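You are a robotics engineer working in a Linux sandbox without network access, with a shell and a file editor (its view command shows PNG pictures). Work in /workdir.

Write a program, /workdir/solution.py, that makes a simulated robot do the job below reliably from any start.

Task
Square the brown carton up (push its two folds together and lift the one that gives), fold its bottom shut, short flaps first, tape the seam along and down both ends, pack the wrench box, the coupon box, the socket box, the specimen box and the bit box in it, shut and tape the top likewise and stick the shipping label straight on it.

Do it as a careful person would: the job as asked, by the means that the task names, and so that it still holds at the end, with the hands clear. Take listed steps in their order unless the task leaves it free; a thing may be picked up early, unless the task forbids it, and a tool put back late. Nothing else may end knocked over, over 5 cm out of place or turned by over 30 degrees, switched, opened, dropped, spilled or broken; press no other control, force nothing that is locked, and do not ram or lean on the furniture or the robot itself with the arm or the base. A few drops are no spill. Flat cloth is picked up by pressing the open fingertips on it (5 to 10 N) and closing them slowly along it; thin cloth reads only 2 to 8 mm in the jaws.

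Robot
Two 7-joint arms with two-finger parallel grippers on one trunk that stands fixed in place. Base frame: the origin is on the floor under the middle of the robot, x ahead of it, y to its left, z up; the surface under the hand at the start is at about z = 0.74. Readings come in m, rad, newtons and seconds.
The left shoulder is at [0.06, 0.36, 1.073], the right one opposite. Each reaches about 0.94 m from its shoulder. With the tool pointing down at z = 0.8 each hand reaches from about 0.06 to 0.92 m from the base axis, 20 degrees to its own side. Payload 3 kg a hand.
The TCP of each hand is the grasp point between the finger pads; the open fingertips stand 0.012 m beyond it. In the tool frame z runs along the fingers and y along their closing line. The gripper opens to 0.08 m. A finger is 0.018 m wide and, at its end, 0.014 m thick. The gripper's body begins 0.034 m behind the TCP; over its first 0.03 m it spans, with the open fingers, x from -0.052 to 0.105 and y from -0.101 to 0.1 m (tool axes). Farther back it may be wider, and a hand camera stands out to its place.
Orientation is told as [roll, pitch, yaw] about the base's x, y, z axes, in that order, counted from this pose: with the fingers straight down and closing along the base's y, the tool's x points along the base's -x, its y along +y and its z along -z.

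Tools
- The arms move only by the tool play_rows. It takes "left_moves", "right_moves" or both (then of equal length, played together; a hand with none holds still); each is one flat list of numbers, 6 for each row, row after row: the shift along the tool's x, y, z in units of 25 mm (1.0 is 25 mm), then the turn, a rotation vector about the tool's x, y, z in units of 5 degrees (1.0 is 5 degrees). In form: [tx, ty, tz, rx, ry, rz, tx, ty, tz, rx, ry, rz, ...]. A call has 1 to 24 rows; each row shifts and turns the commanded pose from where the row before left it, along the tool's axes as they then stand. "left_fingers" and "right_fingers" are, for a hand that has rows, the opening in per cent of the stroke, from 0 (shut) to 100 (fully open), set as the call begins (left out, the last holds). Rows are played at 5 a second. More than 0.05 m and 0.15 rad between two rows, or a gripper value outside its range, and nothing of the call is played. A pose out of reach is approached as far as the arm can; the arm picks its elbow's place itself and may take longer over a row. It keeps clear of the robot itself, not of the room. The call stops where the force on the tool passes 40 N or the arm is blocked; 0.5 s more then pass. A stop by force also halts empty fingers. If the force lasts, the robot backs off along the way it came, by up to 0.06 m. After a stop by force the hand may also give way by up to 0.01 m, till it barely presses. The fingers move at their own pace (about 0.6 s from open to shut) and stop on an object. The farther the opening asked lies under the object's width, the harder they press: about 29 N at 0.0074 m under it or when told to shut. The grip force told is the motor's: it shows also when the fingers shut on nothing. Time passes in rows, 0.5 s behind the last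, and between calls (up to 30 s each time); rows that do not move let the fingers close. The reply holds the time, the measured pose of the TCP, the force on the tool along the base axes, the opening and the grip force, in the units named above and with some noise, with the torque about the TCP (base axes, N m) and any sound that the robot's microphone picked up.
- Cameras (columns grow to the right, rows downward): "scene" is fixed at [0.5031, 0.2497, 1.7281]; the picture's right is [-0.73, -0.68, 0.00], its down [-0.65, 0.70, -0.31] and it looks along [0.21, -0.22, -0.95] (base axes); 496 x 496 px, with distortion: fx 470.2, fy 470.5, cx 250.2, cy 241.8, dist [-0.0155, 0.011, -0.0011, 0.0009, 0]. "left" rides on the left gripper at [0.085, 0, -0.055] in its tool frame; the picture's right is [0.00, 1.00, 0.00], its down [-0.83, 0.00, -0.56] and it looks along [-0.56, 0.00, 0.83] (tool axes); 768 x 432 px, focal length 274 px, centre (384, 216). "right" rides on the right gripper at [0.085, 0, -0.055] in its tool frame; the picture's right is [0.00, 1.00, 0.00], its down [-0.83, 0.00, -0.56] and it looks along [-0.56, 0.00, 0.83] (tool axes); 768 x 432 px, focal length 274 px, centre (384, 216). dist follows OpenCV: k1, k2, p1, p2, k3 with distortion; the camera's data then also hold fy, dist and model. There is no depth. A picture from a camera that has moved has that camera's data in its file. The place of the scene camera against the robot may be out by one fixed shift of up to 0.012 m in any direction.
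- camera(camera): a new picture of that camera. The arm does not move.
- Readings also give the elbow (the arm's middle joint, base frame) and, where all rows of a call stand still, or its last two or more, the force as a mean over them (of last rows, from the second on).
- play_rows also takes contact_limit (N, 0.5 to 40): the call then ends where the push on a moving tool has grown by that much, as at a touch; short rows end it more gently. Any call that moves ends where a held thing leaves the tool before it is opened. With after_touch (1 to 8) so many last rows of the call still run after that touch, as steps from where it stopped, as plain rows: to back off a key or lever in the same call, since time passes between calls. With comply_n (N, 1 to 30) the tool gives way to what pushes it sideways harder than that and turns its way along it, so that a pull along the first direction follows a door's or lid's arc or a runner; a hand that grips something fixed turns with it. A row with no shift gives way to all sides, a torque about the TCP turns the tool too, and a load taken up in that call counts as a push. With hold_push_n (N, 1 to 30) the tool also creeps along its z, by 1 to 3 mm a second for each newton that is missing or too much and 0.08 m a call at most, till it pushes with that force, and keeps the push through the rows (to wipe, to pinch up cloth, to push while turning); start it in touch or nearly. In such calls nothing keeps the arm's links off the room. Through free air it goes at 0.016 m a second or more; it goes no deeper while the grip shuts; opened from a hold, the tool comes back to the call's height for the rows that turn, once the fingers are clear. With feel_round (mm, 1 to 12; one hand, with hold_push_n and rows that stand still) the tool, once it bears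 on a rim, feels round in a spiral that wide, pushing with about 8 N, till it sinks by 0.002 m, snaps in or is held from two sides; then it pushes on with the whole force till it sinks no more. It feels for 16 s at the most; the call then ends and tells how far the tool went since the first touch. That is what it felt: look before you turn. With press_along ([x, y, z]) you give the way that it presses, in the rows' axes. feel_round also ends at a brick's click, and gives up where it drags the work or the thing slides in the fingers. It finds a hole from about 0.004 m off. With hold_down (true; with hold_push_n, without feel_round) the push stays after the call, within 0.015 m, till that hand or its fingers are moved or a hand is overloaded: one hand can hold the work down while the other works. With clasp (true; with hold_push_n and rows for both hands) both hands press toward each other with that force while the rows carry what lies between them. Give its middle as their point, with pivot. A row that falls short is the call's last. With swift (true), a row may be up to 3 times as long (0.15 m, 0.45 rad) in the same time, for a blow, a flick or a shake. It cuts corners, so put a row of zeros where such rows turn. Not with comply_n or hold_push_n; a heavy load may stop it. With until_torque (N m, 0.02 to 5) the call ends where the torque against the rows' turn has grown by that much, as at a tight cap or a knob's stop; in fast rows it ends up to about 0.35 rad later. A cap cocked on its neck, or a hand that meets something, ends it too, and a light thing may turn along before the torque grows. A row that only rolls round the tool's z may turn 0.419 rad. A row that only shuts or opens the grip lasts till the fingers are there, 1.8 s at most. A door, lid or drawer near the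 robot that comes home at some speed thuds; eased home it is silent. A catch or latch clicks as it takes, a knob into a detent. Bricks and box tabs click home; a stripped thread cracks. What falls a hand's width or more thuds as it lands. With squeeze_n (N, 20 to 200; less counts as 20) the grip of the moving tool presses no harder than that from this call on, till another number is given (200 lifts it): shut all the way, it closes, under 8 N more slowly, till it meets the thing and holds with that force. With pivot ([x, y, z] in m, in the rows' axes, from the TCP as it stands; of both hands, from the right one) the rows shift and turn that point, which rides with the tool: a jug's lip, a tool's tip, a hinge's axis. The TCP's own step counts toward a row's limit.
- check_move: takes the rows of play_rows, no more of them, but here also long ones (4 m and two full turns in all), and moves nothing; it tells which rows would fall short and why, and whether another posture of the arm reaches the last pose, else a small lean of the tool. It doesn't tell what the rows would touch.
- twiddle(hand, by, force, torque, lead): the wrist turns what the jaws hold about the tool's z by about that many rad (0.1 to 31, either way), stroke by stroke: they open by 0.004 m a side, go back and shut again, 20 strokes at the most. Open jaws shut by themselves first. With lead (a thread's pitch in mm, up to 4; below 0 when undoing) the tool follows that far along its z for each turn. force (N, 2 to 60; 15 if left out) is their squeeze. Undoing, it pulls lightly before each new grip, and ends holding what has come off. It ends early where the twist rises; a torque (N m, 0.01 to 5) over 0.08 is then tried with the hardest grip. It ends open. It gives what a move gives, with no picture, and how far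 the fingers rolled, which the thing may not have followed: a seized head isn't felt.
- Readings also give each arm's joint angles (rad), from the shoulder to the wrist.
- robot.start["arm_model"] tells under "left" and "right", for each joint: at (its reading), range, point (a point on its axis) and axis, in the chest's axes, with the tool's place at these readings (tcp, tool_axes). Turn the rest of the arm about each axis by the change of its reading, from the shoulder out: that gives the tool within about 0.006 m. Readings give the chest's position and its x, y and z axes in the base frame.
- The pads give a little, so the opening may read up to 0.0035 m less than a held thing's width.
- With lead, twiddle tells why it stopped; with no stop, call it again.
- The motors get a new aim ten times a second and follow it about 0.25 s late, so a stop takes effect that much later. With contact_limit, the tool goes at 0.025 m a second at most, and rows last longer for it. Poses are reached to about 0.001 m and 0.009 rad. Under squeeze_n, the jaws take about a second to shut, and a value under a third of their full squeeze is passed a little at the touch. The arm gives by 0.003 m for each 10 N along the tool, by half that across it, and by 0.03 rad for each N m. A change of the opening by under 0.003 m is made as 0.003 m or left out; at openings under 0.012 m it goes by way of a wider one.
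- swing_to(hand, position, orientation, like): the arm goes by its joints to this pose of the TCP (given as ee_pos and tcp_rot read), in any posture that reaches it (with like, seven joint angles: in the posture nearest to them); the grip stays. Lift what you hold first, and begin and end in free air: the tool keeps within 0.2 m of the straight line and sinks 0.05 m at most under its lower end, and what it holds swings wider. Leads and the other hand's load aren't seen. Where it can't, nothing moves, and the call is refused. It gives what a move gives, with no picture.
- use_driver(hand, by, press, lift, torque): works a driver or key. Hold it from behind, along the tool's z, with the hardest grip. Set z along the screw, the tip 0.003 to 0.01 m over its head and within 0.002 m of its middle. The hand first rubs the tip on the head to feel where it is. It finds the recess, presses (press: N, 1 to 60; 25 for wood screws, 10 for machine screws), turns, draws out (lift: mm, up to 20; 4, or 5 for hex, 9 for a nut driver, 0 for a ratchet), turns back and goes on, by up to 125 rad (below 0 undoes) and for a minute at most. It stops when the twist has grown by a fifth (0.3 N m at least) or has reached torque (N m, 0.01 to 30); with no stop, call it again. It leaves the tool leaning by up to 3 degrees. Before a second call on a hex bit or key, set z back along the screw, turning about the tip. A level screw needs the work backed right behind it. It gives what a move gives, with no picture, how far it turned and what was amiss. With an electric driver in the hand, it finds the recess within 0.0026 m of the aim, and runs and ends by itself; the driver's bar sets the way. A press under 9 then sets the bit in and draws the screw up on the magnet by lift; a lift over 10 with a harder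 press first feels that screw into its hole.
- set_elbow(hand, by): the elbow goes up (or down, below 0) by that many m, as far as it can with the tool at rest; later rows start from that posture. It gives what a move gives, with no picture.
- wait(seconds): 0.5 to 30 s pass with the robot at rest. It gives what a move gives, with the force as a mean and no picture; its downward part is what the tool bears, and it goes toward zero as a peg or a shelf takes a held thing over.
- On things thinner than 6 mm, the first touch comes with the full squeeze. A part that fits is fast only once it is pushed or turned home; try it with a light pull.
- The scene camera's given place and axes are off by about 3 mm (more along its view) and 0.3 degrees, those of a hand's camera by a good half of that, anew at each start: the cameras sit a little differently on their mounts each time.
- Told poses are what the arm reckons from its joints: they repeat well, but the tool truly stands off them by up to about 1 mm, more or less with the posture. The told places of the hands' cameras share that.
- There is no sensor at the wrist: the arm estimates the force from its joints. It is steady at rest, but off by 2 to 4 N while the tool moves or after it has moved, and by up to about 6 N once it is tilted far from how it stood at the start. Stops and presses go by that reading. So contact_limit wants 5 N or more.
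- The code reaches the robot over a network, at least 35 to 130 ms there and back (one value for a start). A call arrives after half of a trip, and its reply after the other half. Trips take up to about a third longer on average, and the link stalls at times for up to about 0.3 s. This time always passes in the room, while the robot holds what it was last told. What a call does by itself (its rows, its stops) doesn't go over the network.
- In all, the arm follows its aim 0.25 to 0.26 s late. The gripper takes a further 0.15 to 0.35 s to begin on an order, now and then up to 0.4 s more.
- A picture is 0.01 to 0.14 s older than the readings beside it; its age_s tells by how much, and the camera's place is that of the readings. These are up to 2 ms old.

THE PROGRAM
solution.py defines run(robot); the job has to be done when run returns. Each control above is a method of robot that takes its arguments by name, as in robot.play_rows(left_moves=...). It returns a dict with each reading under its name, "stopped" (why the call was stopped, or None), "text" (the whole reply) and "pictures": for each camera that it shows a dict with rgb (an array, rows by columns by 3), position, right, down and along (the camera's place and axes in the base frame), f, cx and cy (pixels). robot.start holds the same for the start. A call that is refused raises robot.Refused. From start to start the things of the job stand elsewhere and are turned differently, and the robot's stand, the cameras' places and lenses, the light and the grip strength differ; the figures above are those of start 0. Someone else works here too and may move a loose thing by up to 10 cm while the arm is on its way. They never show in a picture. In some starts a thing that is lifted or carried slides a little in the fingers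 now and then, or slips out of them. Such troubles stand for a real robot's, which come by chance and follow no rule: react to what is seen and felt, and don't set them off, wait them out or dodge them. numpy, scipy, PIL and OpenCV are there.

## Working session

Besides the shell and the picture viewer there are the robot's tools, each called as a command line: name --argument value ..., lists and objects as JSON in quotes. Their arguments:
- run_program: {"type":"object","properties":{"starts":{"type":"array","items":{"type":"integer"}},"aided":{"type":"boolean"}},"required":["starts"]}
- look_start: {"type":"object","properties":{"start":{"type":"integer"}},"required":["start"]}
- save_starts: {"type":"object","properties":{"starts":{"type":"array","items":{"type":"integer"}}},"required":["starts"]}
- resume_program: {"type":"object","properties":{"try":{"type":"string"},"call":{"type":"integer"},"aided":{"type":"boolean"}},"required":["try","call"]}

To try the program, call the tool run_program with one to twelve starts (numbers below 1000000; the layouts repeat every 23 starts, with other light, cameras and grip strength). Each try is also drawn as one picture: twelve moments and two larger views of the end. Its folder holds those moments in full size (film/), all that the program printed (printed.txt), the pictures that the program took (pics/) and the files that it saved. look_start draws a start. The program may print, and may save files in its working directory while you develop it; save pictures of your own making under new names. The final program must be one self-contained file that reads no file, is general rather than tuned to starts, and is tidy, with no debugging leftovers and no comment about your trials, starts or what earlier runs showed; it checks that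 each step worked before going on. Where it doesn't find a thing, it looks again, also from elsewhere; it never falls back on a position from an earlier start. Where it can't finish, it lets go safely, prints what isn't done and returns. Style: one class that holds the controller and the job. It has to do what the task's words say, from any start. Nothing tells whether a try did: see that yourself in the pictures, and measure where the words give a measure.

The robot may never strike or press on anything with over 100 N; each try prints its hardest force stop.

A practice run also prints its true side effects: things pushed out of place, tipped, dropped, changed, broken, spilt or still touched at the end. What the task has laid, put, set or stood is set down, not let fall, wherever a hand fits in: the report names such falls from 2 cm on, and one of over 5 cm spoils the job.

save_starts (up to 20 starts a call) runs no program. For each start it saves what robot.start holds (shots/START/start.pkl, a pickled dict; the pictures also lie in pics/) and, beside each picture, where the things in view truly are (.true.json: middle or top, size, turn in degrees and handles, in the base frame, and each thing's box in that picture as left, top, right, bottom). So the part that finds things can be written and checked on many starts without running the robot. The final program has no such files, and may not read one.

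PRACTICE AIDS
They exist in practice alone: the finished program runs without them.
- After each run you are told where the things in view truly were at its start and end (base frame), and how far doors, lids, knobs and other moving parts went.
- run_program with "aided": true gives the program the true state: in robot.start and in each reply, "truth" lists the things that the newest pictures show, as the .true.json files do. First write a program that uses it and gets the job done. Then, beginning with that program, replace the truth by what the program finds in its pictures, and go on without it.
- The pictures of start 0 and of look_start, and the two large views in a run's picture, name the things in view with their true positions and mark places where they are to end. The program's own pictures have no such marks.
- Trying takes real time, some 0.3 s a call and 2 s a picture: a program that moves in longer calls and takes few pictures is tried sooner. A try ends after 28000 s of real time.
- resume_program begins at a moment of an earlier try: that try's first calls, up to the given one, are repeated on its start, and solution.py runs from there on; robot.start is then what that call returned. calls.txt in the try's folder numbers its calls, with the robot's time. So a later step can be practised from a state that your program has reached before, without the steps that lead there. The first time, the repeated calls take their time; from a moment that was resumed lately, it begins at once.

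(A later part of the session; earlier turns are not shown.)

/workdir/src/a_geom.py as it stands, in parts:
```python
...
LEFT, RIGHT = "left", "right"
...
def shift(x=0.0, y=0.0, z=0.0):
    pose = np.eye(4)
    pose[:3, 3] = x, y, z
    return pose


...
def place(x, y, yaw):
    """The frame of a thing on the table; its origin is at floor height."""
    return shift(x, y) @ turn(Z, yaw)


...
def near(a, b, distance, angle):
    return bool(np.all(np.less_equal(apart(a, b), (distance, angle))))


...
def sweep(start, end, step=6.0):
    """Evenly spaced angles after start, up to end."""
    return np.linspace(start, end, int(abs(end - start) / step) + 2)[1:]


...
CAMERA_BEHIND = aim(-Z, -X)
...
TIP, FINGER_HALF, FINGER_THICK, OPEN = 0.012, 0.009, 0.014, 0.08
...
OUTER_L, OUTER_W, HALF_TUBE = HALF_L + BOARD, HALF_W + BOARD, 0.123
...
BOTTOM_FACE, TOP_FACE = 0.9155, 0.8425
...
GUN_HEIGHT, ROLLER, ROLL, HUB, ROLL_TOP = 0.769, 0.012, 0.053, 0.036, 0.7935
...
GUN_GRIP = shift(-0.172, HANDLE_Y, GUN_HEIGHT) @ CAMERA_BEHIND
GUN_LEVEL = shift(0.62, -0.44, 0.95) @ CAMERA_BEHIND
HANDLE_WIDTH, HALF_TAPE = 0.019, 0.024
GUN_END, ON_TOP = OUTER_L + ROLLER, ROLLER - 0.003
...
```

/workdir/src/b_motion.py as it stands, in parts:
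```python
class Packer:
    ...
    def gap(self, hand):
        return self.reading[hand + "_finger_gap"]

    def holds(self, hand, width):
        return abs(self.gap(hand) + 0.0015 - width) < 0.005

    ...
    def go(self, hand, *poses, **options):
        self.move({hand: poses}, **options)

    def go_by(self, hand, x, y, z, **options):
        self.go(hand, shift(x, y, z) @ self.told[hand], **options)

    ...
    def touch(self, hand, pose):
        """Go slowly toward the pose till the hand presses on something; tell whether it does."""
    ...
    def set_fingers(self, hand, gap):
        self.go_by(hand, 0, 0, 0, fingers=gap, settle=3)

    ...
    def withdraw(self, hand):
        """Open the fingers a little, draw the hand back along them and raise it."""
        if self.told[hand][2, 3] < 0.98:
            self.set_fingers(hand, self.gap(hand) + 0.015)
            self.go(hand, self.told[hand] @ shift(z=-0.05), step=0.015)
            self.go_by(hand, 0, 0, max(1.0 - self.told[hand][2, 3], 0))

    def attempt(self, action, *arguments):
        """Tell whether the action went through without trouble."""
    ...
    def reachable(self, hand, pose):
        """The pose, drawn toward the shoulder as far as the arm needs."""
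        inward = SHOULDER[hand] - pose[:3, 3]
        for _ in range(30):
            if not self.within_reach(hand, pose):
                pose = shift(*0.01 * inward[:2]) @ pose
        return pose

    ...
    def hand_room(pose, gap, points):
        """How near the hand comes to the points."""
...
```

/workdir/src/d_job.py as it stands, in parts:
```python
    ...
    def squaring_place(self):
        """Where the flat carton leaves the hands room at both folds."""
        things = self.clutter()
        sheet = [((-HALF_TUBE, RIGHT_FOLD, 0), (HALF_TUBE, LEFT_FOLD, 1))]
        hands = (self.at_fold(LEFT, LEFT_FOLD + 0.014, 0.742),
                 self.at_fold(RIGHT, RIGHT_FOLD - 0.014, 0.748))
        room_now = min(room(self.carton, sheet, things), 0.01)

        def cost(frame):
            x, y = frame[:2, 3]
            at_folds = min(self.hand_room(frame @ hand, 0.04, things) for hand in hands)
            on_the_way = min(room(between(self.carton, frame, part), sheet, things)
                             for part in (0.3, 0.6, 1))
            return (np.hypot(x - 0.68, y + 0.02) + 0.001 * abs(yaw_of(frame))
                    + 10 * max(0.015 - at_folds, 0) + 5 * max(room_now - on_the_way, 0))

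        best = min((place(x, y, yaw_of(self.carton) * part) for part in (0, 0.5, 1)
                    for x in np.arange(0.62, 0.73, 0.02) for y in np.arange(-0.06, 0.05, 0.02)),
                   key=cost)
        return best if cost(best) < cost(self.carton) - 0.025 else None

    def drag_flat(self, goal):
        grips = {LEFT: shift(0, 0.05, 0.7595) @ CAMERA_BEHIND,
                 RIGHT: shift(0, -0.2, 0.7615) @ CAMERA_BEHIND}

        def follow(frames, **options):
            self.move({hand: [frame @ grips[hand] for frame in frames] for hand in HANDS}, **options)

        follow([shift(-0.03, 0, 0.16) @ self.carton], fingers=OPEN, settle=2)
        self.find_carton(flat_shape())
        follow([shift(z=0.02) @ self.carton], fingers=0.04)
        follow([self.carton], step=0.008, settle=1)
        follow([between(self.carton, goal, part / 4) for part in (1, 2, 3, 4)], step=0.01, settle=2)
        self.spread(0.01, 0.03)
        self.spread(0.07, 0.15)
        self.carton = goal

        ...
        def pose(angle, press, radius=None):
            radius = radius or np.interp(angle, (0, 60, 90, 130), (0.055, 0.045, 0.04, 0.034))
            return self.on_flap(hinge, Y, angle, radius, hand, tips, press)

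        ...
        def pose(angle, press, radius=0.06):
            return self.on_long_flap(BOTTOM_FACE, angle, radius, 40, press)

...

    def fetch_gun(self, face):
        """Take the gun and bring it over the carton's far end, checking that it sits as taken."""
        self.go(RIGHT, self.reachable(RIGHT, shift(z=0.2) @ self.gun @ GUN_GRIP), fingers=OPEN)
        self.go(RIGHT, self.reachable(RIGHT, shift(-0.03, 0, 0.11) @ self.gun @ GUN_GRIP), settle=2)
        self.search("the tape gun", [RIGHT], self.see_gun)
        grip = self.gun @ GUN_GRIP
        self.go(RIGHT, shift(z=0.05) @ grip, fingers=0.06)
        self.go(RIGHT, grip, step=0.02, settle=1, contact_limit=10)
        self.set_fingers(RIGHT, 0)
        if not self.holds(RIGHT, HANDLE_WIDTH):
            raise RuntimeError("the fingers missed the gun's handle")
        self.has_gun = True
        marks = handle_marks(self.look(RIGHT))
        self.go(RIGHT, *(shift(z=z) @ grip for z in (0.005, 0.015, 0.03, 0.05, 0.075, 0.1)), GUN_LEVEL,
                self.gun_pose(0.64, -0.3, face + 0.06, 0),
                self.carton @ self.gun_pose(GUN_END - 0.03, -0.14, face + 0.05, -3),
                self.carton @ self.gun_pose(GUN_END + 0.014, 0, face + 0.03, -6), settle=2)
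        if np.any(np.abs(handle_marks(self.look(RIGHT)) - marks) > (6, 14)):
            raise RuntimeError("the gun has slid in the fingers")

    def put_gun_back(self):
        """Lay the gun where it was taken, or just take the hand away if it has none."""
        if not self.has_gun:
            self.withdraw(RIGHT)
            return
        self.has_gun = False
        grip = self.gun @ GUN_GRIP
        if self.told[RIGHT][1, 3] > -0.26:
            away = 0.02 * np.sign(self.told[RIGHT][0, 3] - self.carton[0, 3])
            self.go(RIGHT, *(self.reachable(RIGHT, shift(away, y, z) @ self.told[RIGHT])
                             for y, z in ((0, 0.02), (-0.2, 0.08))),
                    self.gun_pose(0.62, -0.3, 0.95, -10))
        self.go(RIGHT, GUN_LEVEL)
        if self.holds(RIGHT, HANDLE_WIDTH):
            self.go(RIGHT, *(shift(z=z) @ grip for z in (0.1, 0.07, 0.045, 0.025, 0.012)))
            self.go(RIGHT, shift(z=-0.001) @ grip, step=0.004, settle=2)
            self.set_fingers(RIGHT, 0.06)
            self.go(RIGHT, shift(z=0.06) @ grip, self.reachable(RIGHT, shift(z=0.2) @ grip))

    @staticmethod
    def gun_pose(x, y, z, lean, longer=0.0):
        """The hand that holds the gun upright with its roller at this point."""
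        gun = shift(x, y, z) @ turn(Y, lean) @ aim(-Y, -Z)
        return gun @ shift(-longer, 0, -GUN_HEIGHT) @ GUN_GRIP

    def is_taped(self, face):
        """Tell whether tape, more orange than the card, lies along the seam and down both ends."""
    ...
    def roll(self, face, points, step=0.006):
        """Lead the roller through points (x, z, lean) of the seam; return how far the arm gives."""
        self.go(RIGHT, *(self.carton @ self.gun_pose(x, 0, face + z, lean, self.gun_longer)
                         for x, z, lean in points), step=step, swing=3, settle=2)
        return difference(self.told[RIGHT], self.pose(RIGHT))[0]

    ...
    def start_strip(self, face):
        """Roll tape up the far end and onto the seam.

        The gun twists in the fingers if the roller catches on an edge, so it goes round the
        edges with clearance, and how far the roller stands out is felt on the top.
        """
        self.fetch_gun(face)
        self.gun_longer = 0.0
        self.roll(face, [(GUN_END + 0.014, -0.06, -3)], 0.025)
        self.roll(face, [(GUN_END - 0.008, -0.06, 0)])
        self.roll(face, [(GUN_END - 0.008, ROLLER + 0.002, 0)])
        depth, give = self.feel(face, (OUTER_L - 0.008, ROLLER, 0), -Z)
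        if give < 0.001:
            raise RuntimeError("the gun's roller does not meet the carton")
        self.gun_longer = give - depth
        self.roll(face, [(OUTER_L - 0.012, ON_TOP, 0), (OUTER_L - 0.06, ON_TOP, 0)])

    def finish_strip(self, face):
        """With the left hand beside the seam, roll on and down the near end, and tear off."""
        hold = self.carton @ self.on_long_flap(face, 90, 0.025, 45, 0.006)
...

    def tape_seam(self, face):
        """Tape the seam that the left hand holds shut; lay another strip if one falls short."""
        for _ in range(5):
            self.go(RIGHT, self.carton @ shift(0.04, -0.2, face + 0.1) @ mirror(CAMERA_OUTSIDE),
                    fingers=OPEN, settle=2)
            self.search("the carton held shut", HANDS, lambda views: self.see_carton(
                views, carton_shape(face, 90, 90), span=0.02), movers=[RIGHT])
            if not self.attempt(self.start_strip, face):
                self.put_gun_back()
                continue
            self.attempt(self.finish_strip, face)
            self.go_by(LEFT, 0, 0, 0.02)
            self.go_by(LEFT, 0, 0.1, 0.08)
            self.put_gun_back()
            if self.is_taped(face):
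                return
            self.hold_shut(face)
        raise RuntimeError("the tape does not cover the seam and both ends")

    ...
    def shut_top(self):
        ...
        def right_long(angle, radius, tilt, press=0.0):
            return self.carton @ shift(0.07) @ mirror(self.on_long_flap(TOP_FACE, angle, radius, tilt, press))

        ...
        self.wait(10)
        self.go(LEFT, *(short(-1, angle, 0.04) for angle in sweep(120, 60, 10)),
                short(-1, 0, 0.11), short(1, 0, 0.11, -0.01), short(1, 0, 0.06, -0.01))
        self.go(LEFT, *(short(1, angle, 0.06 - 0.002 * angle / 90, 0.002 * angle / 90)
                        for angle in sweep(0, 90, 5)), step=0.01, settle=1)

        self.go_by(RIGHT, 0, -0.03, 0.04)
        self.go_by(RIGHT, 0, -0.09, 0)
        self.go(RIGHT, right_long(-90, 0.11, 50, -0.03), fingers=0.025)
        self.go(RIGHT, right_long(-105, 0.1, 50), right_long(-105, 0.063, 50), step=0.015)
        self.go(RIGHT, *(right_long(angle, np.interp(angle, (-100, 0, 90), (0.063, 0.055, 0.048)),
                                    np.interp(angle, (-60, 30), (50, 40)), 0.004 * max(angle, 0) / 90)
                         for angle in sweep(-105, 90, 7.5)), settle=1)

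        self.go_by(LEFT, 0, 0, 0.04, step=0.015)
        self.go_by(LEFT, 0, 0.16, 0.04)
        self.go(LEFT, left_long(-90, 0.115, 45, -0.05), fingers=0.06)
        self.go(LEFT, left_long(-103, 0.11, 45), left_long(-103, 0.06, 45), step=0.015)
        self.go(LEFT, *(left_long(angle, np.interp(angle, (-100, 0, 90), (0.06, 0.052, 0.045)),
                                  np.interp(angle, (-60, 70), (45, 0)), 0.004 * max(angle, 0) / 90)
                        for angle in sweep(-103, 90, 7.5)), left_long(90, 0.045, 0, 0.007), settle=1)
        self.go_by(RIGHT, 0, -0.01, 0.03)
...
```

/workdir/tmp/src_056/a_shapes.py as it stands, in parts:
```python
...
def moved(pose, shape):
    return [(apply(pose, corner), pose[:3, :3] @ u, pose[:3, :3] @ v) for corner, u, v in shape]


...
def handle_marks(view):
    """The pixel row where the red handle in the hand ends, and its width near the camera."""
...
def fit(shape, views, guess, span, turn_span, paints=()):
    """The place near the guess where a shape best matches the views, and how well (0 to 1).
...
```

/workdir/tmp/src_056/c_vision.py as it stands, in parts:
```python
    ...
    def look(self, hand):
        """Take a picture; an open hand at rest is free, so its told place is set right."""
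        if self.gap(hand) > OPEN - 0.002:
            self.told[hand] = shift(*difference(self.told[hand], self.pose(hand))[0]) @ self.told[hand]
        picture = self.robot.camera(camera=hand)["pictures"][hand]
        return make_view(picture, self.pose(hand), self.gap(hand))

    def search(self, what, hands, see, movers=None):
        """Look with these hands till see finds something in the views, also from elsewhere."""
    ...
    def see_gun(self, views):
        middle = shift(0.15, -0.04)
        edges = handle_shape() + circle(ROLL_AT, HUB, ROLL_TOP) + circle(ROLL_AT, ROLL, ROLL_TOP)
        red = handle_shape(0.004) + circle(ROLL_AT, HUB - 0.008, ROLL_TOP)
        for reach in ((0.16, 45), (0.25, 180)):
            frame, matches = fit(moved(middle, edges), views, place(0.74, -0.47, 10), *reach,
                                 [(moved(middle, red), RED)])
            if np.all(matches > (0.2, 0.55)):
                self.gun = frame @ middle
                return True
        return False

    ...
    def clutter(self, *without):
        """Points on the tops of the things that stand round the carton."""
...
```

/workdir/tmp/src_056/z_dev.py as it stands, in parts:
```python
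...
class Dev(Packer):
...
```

```bash
cd /workdir; python3 - <<'E'
def sub(p,*pairs):
    s=open(p).read()
    for a,b in pairs:
        assert s.count(a)==1,(p,a,s.count(a))
        s=s.replace(a,b)
    open(p,'w').write(s)
sub('src/d_job.py',
('''        grips = {LEFT: shift(0, 0.05, 0.7595) @ CAMERA_BEHIND,
                 RIGHT: shift(0, -0.2, 0.7615) @ CAMERA_BEHIND}
''','''        things = self.clutter()
        options = [shift(x, y, 0.7615) @ CAMERA_BEHIND for x in (0, -0.035) for y in (-0.2, -0.18)]
        grips = {LEFT: shift(0, 0.05, 0.7595) @ CAMERA_BEHIND,
                 RIGHT: max(options, key=lambda grip: min(
                     self.hand_room(self.carton @ grip, 0.04, things), 0.015))}
'''),
('''    def fetch_gun(self, face):
        """Take the gun and bring it over the carton's far end, checking that it sits as taken."""
        self.go(RIGHT, self.reachable(RIGHT, shift(z=0.2) @ self.gun @ GUN_GRIP), fingers=OPEN)
        self.go(RIGHT, self.reachable(RIGHT, shift(-0.03, 0, 0.11) @ self.gun @ GUN_GRIP), settle=2)
        self.search("the tape gun", [RIGHT], self.see_gun)
        grip = self.gun @ GUN_GRIP
''','''    def find_gun(self):
        """Place the gun from close by, following it if it lies elsewhere now."""
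        for _ in range(3):
            expected = self.gun
            self.go(RIGHT, *(self.reachable(RIGHT, shift(x, 0, z) @ self.gun @ GUN_GRIP)
                             for x, z in ((0, 0.2), (-0.03, 0.11))), fingers=OPEN, settle=2)
            self.search("the tape gun", [RIGHT], self.see_gun)
            if near(self.gun, expected, 0.04, 15):
                return

    def fetch_gun(self, face):
        """Take the gun and bring it over the carton's far end, checking that it sits as taken."""
        self.find_gun()
        grip = self.gun @ GUN_GRIP
'''),
('''        if not self.holds(RIGHT, HANDLE_WIDTH):
            raise RuntimeError("the fingers missed the gun's handle")
        self.has_gun = True
''','''        if not self.holds(RIGHT, HANDLE_WIDTH):
            raise RuntimeError("the fingers missed the gun's handle")
        self.has_gun = True
        if self.gun_home is None:
            self.gun_home = self.gun
'''),
('''        self.has_gun = False
        grip = self.gun @ GUN_GRIP
''','''        self.has_gun = False
        grip = self.gun_home @ GUN_GRIP
'''),
('''        if self.holds(RIGHT, HANDLE_WIDTH):
            self.go(RIGHT, *(shift(z=z) @ grip for z in (0.1, 0.07, 0.045, 0.025, 0.012)))
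            self.go(RIGHT, shift(z=-0.001) @ grip, step=0.004, settle=2)
            self.set_fingers(RIGHT, 0.06)
            self.go(RIGHT, shift(z=0.06) @ grip, self.reachable(RIGHT, shift(z=0.2) @ grip))
''','''        if self.gap(RIGHT) > HANDLE_WIDTH / 2:
            self.go(RIGHT, *(shift(z=z) @ grip for z in (0.1, 0.07, 0.045, 0.025, 0.012)))
            self.touch(RIGHT, shift(z=-0.001) @ grip)
            self.set_fingers(RIGHT, 0.06)
            self.gun, self.gun_home = self.gun_home, None
            self.go(RIGHT, shift(z=0.06) @ grip, self.reachable(RIGHT, shift(z=0.2) @ grip))
'''),
('''        edges with clearance, and how far the roller stands out is felt on the top.
''','''        edges with clearance, and how far the roller stands out is felt on the top. On a wall
        the grip yields as well, so the hand closes in all the way to keep the roller pressed.
'''),
('''        self.roll(face, [(GUN_END + 0.014, -0.06, -3)], 0.025)
        self.roll(face, [(GUN_END - 0.008, -0.06, 0)])
        self.roll(face, [(GUN_END - 0.008, ROLLER + 0.002, 0)])
''','''        self.roll(face, [(GUN_END + 0.014, -0.062, -3)], 0.025)
        self.roll(face, [(GUN_END - 0.007, -0.062, 0)])
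        self.roll(face, [(GUN_END - 0.015, 0, 0), (GUN_END - 0.015, ROLLER + 0.002, 0)], 0.004)
'''),
('''        self.roll(face, [(OUTER_L - 0.012, ON_TOP, 0), (OUTER_L - 0.06, ON_TOP, 0)])
''','''        self.roll(face, [(OUTER_L - 0.012, ON_TOP, 0), (OUTER_L - 0.06, ON_TOP, 0)])
        if not self.holds(RIGHT, HANDLE_WIDTH):
            raise RuntimeError("the gun has twisted in the fingers")
'''),
('''            if not self.attempt(self.start_strip, face):
                self.put_gun_back()
                continue
''','''            hold = self.told[LEFT]
            if not self.attempt(self.start_strip, face):
                self.attempt(self.put_gun_back)
                self.press_again(hold)
                continue
'''),
('''            self.put_gun_back()
            if self.is_taped(face):
''','''            if not self.attempt(self.put_gun_back) or self.gun_home is not None:
                self.recover_gun()
            if self.is_taped(face):
'''),
('''    def tape_seam(self, face):
''','''    def press_again(self, hold):
        """Renew the left hand's press on the flaps, which a stop lets off."""
        self.go_by(LEFT, 0, 0, 0.012, settle=3)
        self.told[LEFT] = self.pose(LEFT)
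        self.go(LEFT, hold, step=0.005, settle=2)

    def tape_seam(self, face):
'''),
('''        self.go(RIGHT, right_long(-90, 0.11, 50, -0.03), fingers=0.025)
        self.go(RIGHT, right_long(-105, 0.1, 50), right_long(-105, 0.063, 50), step=0.015)
        self.go(RIGHT, *(right_long(angle, np.interp(angle, (-100, 0, 90), (0.063, 0.055, 0.048)),
                                    np.interp(angle, (-60, 30), (50, 40)), 0.004 * max(angle, 0) / 90)
                         for angle in sweep(-105, 90, 7.5)), settle=1)
''','''        self.go(RIGHT, right_long(-75, 0.11, 38), fingers=0.025)
        self.go(RIGHT, right_long(-94, 0.095, 38), right_long(-97, 0.066, 38), step=0.015)
        self.go(RIGHT, *(right_long(angle, np.interp(angle, (-90, 0, 90), (0.063, 0.055, 0.048)),
                                    np.interp(angle, (-80, -55, 30), (38, 48, 40)),
                                    0.004 * max(angle, 0) / 90)
                         for angle in sweep(-97, 90, 7.5)), settle=1)
'''))
sub('src/b_motion.py',('''        self.has_gun = False
''','''        self.gun_home = None
        self.has_gun = False
'''))
E
grep -n "def fetch_gun" -A26 src/d_job.py; grep -E "gun|Trouble" runs/054_start25/printed.txt | cut -c1-400; dev/log.sh 054_start25 112 130 | cut -c1-220
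```

```text
258:    def fetch_gun(self, face):
259-        """Take the gun and bring it over the carton's far end, checking that it sits as taken."""
260-        self.find_gun()
261-        grip = self.gun @ GUN_GRIP
262-        self.go(RIGHT, shift(z=0.05) @ grip, fingers=0.06)
263-        self.go(RIGHT, grip, step=0.02, settle=1, contact_limit=10)
264-        self.set_fingers(RIGHT, 0)
265-        if not self.holds(RIGHT, HANDLE_WIDTH):
266-            raise RuntimeError("the fingers missed the gun's handle")
267-        self.has_gun = True
268-        if self.gun_home is None:
269-            self.gun_home = self.gun
270-        marks = handle_marks(self.look(RIGHT))
271-        self.go(RIGHT, *(shift(z=z) @ grip for z in (0.005, 0.015, 0.03, 0.05, 0.075, 0.1)), GUN_LEVEL,
272-                self.gun_pose(0.64, -0.3, face + 0.06, 0),
273-                self.carton @ self.gun_pose(GUN_END - 0.03, -0.14, face + 0.05, -3),
274-                self.carton @ self.gun_pose(GUN_END + 0.014, 0, face + 0.03, -6), settle=2)
275-        if np.any(np.abs(handle_marks(self.look(RIGHT)) - marks) > (6, 14)):
276-            raise RuntimeError("the gun has slid in the fingers")
277-
278-    def put_gun_back(self):
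279-        """Lay the gun where it was taken, or just take the hand away if it has none."""
280-        if not self.has_gun:
281-            self.withdraw(RIGHT)
282-            return
283-        self.has_gun = False
284-        grip = self.gun_home @ GUN_GRIP
m [53 166] m [48 244] @ 82 ['fetch_gun:896'] Trouble in fetch_gun: the gun has slid in the fingers
m [51 164] m [44 260] @ 100 ['fetch_gun:896'] Trouble in fetch_gun: the gun has slid in the fingers
@ 131 ['tape_seam:997', 'roll_tape:976', 'roll:953'] Trouble in tape_seam: the move was stopped: stopped in row 14 (right hand): the held thing left the tool; the commanded pose is now the measured one
112 fetch_gun:884 264s r e[0.8 -0.1 -0.5] F[1 -0 -2] g60.1
113 fetch_gun:885 266s r e[0.6 0.1 -0.2] F[1 -1 -2] g22.1
114 fetch_gun:889 look right
115 fetch_gun:890 268s r e[1.1 -0.8 -0.8] F[-1 -1 -6] g22.1
116 fetch_gun:891 274s r e[0.1 -1.9 0.6] F[-2 1 -6] g22.1
117 fetch_gun:891 277s r e[-1.6 -0.6 0.2] F[-0 0 -5] g22.1
118 fetch_gun:895 look right
119 roll_tape:958 279s r e[-1.4 -0.8 2.2] F[0 -1 -0] g22.9 heard: thud
120 roll_tape:959 281s r e[-1.3 -1.3 4.1] F[2 2 4] g22.1
121 roll_tape:960 285s r e[-1.1 -1.1 0.8] F[1 1 -6] g22.9
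122 roll_tape:962 287s r e[-1.2 -0.8 0.7] F[1 1 -6] g22.9
123 roll_tape:962 288s r e[-1.4 -1.3 0.7] F[0 1 -6] g22.9
124 roll_tape:962 289s r e[-1.3 -0.5 0.9] F[1 1 -6] g22.9
125 roll_tape:962 290s r e[-1.3 -1.5 0.7] F[2 0 -6] g22.9
126 roll_tape:968 293s r e[-1.2 -1.3 0.9] F[2 1 -6] g24.6
127 roll_tape:971 294s l e[-1.1 -0.5 0.2] F[-1 1 2] g50.2
128 roll_tape:972 296s l e[-1.5 0.2 0.0] F[-0 -0 2] g50.0
129 roll_tape:973 298s l e[-1.2 1.4 1.4] F[-6 3 3] g80.0
130 roll_tape:974 300s l e[-1.2 0.2 3.8] F[-6 2 10] g79.8
```

```bash
cd /workdir; python3 - <<'E'
p='src/d_job.py'; s=open(p).read()
a=s.index('    def fetch_gun'); b=s.index('    @staticmethod\n    def gun_pose')
s=s[:a]+'''    def has_gun(self):
        return (self.gun_home is not None and self.gap(RIGHT) > HANDLE_WIDTH / 2
                and self.reading["right_grasp_force"] > 10)

    def take_gun(self):
        """Pick the gun up; return how its handle looked in the fingers before the lift."""
        self.find_gun()
        grip = self.gun @ GUN_GRIP
        self.go(RIGHT, shift(z=0.05) @ grip, fingers=0.06)
        self.go(RIGHT, grip, step=0.02, settle=1, contact_limit=10)
        self.set_fingers(RIGHT, 0)
        if not self.holds(RIGHT, HANDLE_WIDTH):
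            raise RuntimeError("the fingers missed the gun's handle")
        if self.gun_home is None:
            self.gun_home = self.gun
        marks = handle_marks(self.look(RIGHT))
        self.go(RIGHT, *(shift(z=z) @ grip for z in (0.005, 0.015, 0.03, 0.05, 0.075, 0.1)), GUN_LEVEL)
        return marks

    def fetch_gun(self, face):
        """Bring the gun over the carton's far end, checking that it sits as taken."""
        marks = self.take_gun()
        self.go(RIGHT, self.gun_pose(0.64, -0.3, face + 0.06, 0),
                self.carton @ self.gun_pose(GUN_END - 0.03, -0.14, face + 0.05, -3),
                self.carton @ self.gun_pose(GUN_END + 0.014, 0, face + 0.03, -6), settle=2)
        if np.any(np.abs(handle_marks(self.look(RIGHT)) - marks) > (6, 14)):
            raise RuntimeError("the gun has slid in the fingers")

    def lay_gun_down(self):
        grip = self.gun_home @ GUN_GRIP
        if self.told[RIGHT][1, 3] > -0.26:
            away = 0.02 * np.sign(self.told[RIGHT][0, 3] - self.carton[0, 3])
            self.go(RIGHT, *(self.reachable(RIGHT, shift(away, y, z) @ self.told[RIGHT])
                             for y, z in ((0, 0.02), (-0.2, 0.08))),
                    self.gun_pose(0.62, -0.3, 0.95, -10))
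        self.go(RIGHT, GUN_LEVEL)
        self.go(RIGHT, *(shift(z=z) @ grip for z in (0.1, 0.07, 0.045, 0.025, 0.012)))
        self.touch(RIGHT, shift(z=-0.001) @ grip)
        self.set_fingers(RIGHT, 0.06)
        self.gun, self.gun_home = self.gun_home, None
        self.go(RIGHT, shift(z=0.06) @ grip, self.reachable(RIGHT, shift(z=0.2) @ grip))

    def put_gun_back(self):
        """Lay the gun where it was taken, picking it up again if it has been lost."""
        for _ in range(6):
            if self.has_gun():
                self.attempt(self.lay_gun_down)
            else:
                self.withdraw(RIGHT)
                if self.gun_home is not None:
                    self.attempt(self.take_gun)
            if self.gun_home is None:
                return
        raise RuntimeError("could not put the tape gun back")

'''+s[b:]
s=s.replace('''                self.attempt(self.put_gun_back)
                self.press_again(hold)''','''                self.put_gun_back()
                self.press_again(hold)''')
s=s.replace('''            if not self.attempt(self.put_gun_back) or self.gun_home is not None:
                self.recover_gun()
''','''            self.put_gun_back()
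''')
open(p,'w').write(s)
p='src/b_motion.py'; s=open(p).read()
s=s.replace("        self.has_gun = False\n","")
open(p,'w').write(s)
p='src/c_vision.py'; s=open(p).read()
s=s.replace('''        for reach in ((0.16, 45), (0.25, 180)):
            frame, matches = fit(moved(middle, edges), views, place(0.74, -0.47, 10), *reach,''','''        for y, *reach in ((-0.47, 0.16, 45), (-0.47, 0.22, 180), (-0.1, 0.22, 180)):
            frame, matches = fit(moved(middle, edges), views, place(0.74, y, 10), *reach,''')
open(p,'w').write(s)
E
cat > tmp/x2.py <<'E'

def run(robot):
    s=Dev(robot); s.carton=place(0.669,-0.064,1); s.label=place(0.94,-0.351,-7.2); s.gun=place(0.886,-0.406,25.5)
    s.attempt(s.shut_top); s.attempt(s.tape_seam,TOP_FACE); s.attempt(s.stick_label)
E
./build.sh dev tmp/x2.py; dev/log.sh 056_start46 236 243 | cut -c1-120
```

```text
236 pack_box:1162 523s l e[-0.0 0.8 7.3] F[-1 -0 -0] g67.7/0
237 leave_carton:1151 524s l e[-1.5 0.8 0.0] F[0 0 0] g67.7/0
238 leave_carton:1152 526s l e[-0.4 1.0 -0.2] F[1 0 1] g67.7/0
239 leave_carton:1153 529s l e[-0.1 0.9 0.1] F[0 1 -1] g67.7/0
240 pack:1196 530s l e[-0.5 1.1 -0.6] F[1 2 1] g67.7/0
241 shut_top:1216 532s l e[-1.1 1.5 0.4] F[-1 2 0] g79.6/0 r e[0.0 0.8 -0.4] F[0 0 -0] g79.9/0
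242 shut_top:1217 look left
243 shut_top:1217 look right
243 shut_top:1217 carton ok [21] [0.669 -0.064] 0.4 moved [-1 1] err [-0.7 0.5] 0.2d back.b:90 back.t:-86 back.w:92 fron
```

resume_program --try "056_start46" --call 240 --aided true

```text
start 46: the program ran to its end; ended at 767 s after 112 calls; force stops 0; side effects: none; picture: runs/067_start46/film.png
truly, at the start (base frame, m): brown carton middle [0.681, -0.005, 0.742], turned -91.0 degrees; wrench box middle [0.759, 0.342, 0.751], turned -6.0 degrees; brown carton inside top [0.639, -0.004, 0.818], turned -91.0 degrees; coupon box middle [0.698, 0.168, 0.752], turned -103.0 degrees; socket box middle [0.621, 0.214, 0.756], turned -81.0 degrees; specimen box middle [0.769, 0.22, 0.755], turned -82.0 degrees; bit box middle [0.856, 0.149, 0.754], turned -96.0 degrees; shipping label middle [0.939, -0.351, 0.815], turned -96.0 degrees; brown carton back bottom flap middle [0.593, -0.154, 0.751], turned to 0.0 degrees (shut 90.0, open 0.0); brown carton back wall middle [0.679, -0.155, 0.751], turned to 178.0 degrees (shut 90.0, open 0.0); brown carton back top flap middle [0.766, -0.156, 0.751], turned to 0.0 degrees (shut 90.0, open 0.0); brown carton left bottom flap middle [0.599, 0.026, 0.748], turned to 0.0 degrees (shut 90.0, open 0.0); red tape gun middle [0.739, -0.422, 0.769], turned 26.0 degrees; brown carton front bottom flap middle [0.595, -0.004, 0.742], turned to 0.0 degrees (shut 90.0, open 0.0); brown carton left wall middle [0.682, 0.025, 0.748], turned to 2.0 degrees (shut 90.0, open 0.0); brown carton front top flap middle [0.768, -0.006, 0.742], turned to 0.0 degrees (shut 90.0, open 0.0)
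truly, at the end (base frame, m): brown carton middle [0.665, 0.016, 0.79], turned 2.0 degrees; shipping label middle [0.665, -0.024, 0.84], turned -88.0 degrees; brown carton back top flap middle [0.673, -0.099, 0.838], turned to 89.8 degrees (shut 90.0, open 0.0); brown carton front top flap middle [0.666, -0.022, 0.838], turned to 90.0 degrees (shut 90.0, open 0.0); brown carton back wall middle [0.674, -0.138, 0.79], turned to 91.7 degrees (shut 90.0, open 0.0); brown carton left top flap middle [0.601, -0.062, 0.834], turned to 89.7 degrees (shut 90.0, open 0.0); brown carton right top flap middle [0.738, -0.06, 0.834], turned to 89.7 degrees (shut 90.0, open 0.0); brown carton left wall middle [0.563, -0.064, 0.79], turned to 88.3 degrees (shut 90.0, open 0.0); brown carton right wall middle [0.776, -0.058, 0.79], turned to 88.3 degrees (shut 90.0, open 0.0); red tape gun middle [0.742, -0.419, 0.769], turned 26.0 degrees; label feeder middle [0.971, -0.354, 0.777], turned -96.0 degrees
truly, parts that move: brown carton back bottom flap turns from 90 (shut) to 0 (open) degrees: 0 at the start, -2.2 to 90.4 on the way, 90 at the end; brown carton back wall turns from 90 (shut) to 0 (open) degrees: 178 at the start, 45 to 178 on the way, 91.7 at the end; brown carton back top flap turns from 90 (shut) to 0 (open) degrees: 0 at the start, -143.5 to 90 on the way, 89.8 at the end; brown carton left bottom flap turns from 90 (shut) to 0 (open) degrees: 0 at the start, 0 to 151.2 on the way, 89.7 at the end; brown carton front bottom flap turns from 90 (shut) to 0 (open) degrees: 0 at the start, 0 to 90.4 on the way, 90 at the end; brown carton left wall turns from 90 (shut) to 0 (open) degrees: 2 at the start, 2 to 135 on the way, 88.3 at the end; brown carton front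 top flap turns from 90 (shut) to 0 (open) degrees: 0 at the start, -141.7 to 90 on the way, 90 at the end; brown carton left top flap turns from 90 (shut) to 0 (open) degrees: 0 at the start, 0 to 106 on the way, 89.7 at the end
m [35 162] m [35 164] feel 5/4.2 feel 5/1.9 G24; 88 take_label:1323 label NOT FOUND [25 63 5]
92 touch:475 stopped in row 13 (right hand): the force on the tool changed by as much as was asked; the
label [38 65] [-4 37] 0.4; label [37 74] [-3 37] 0.4;
```

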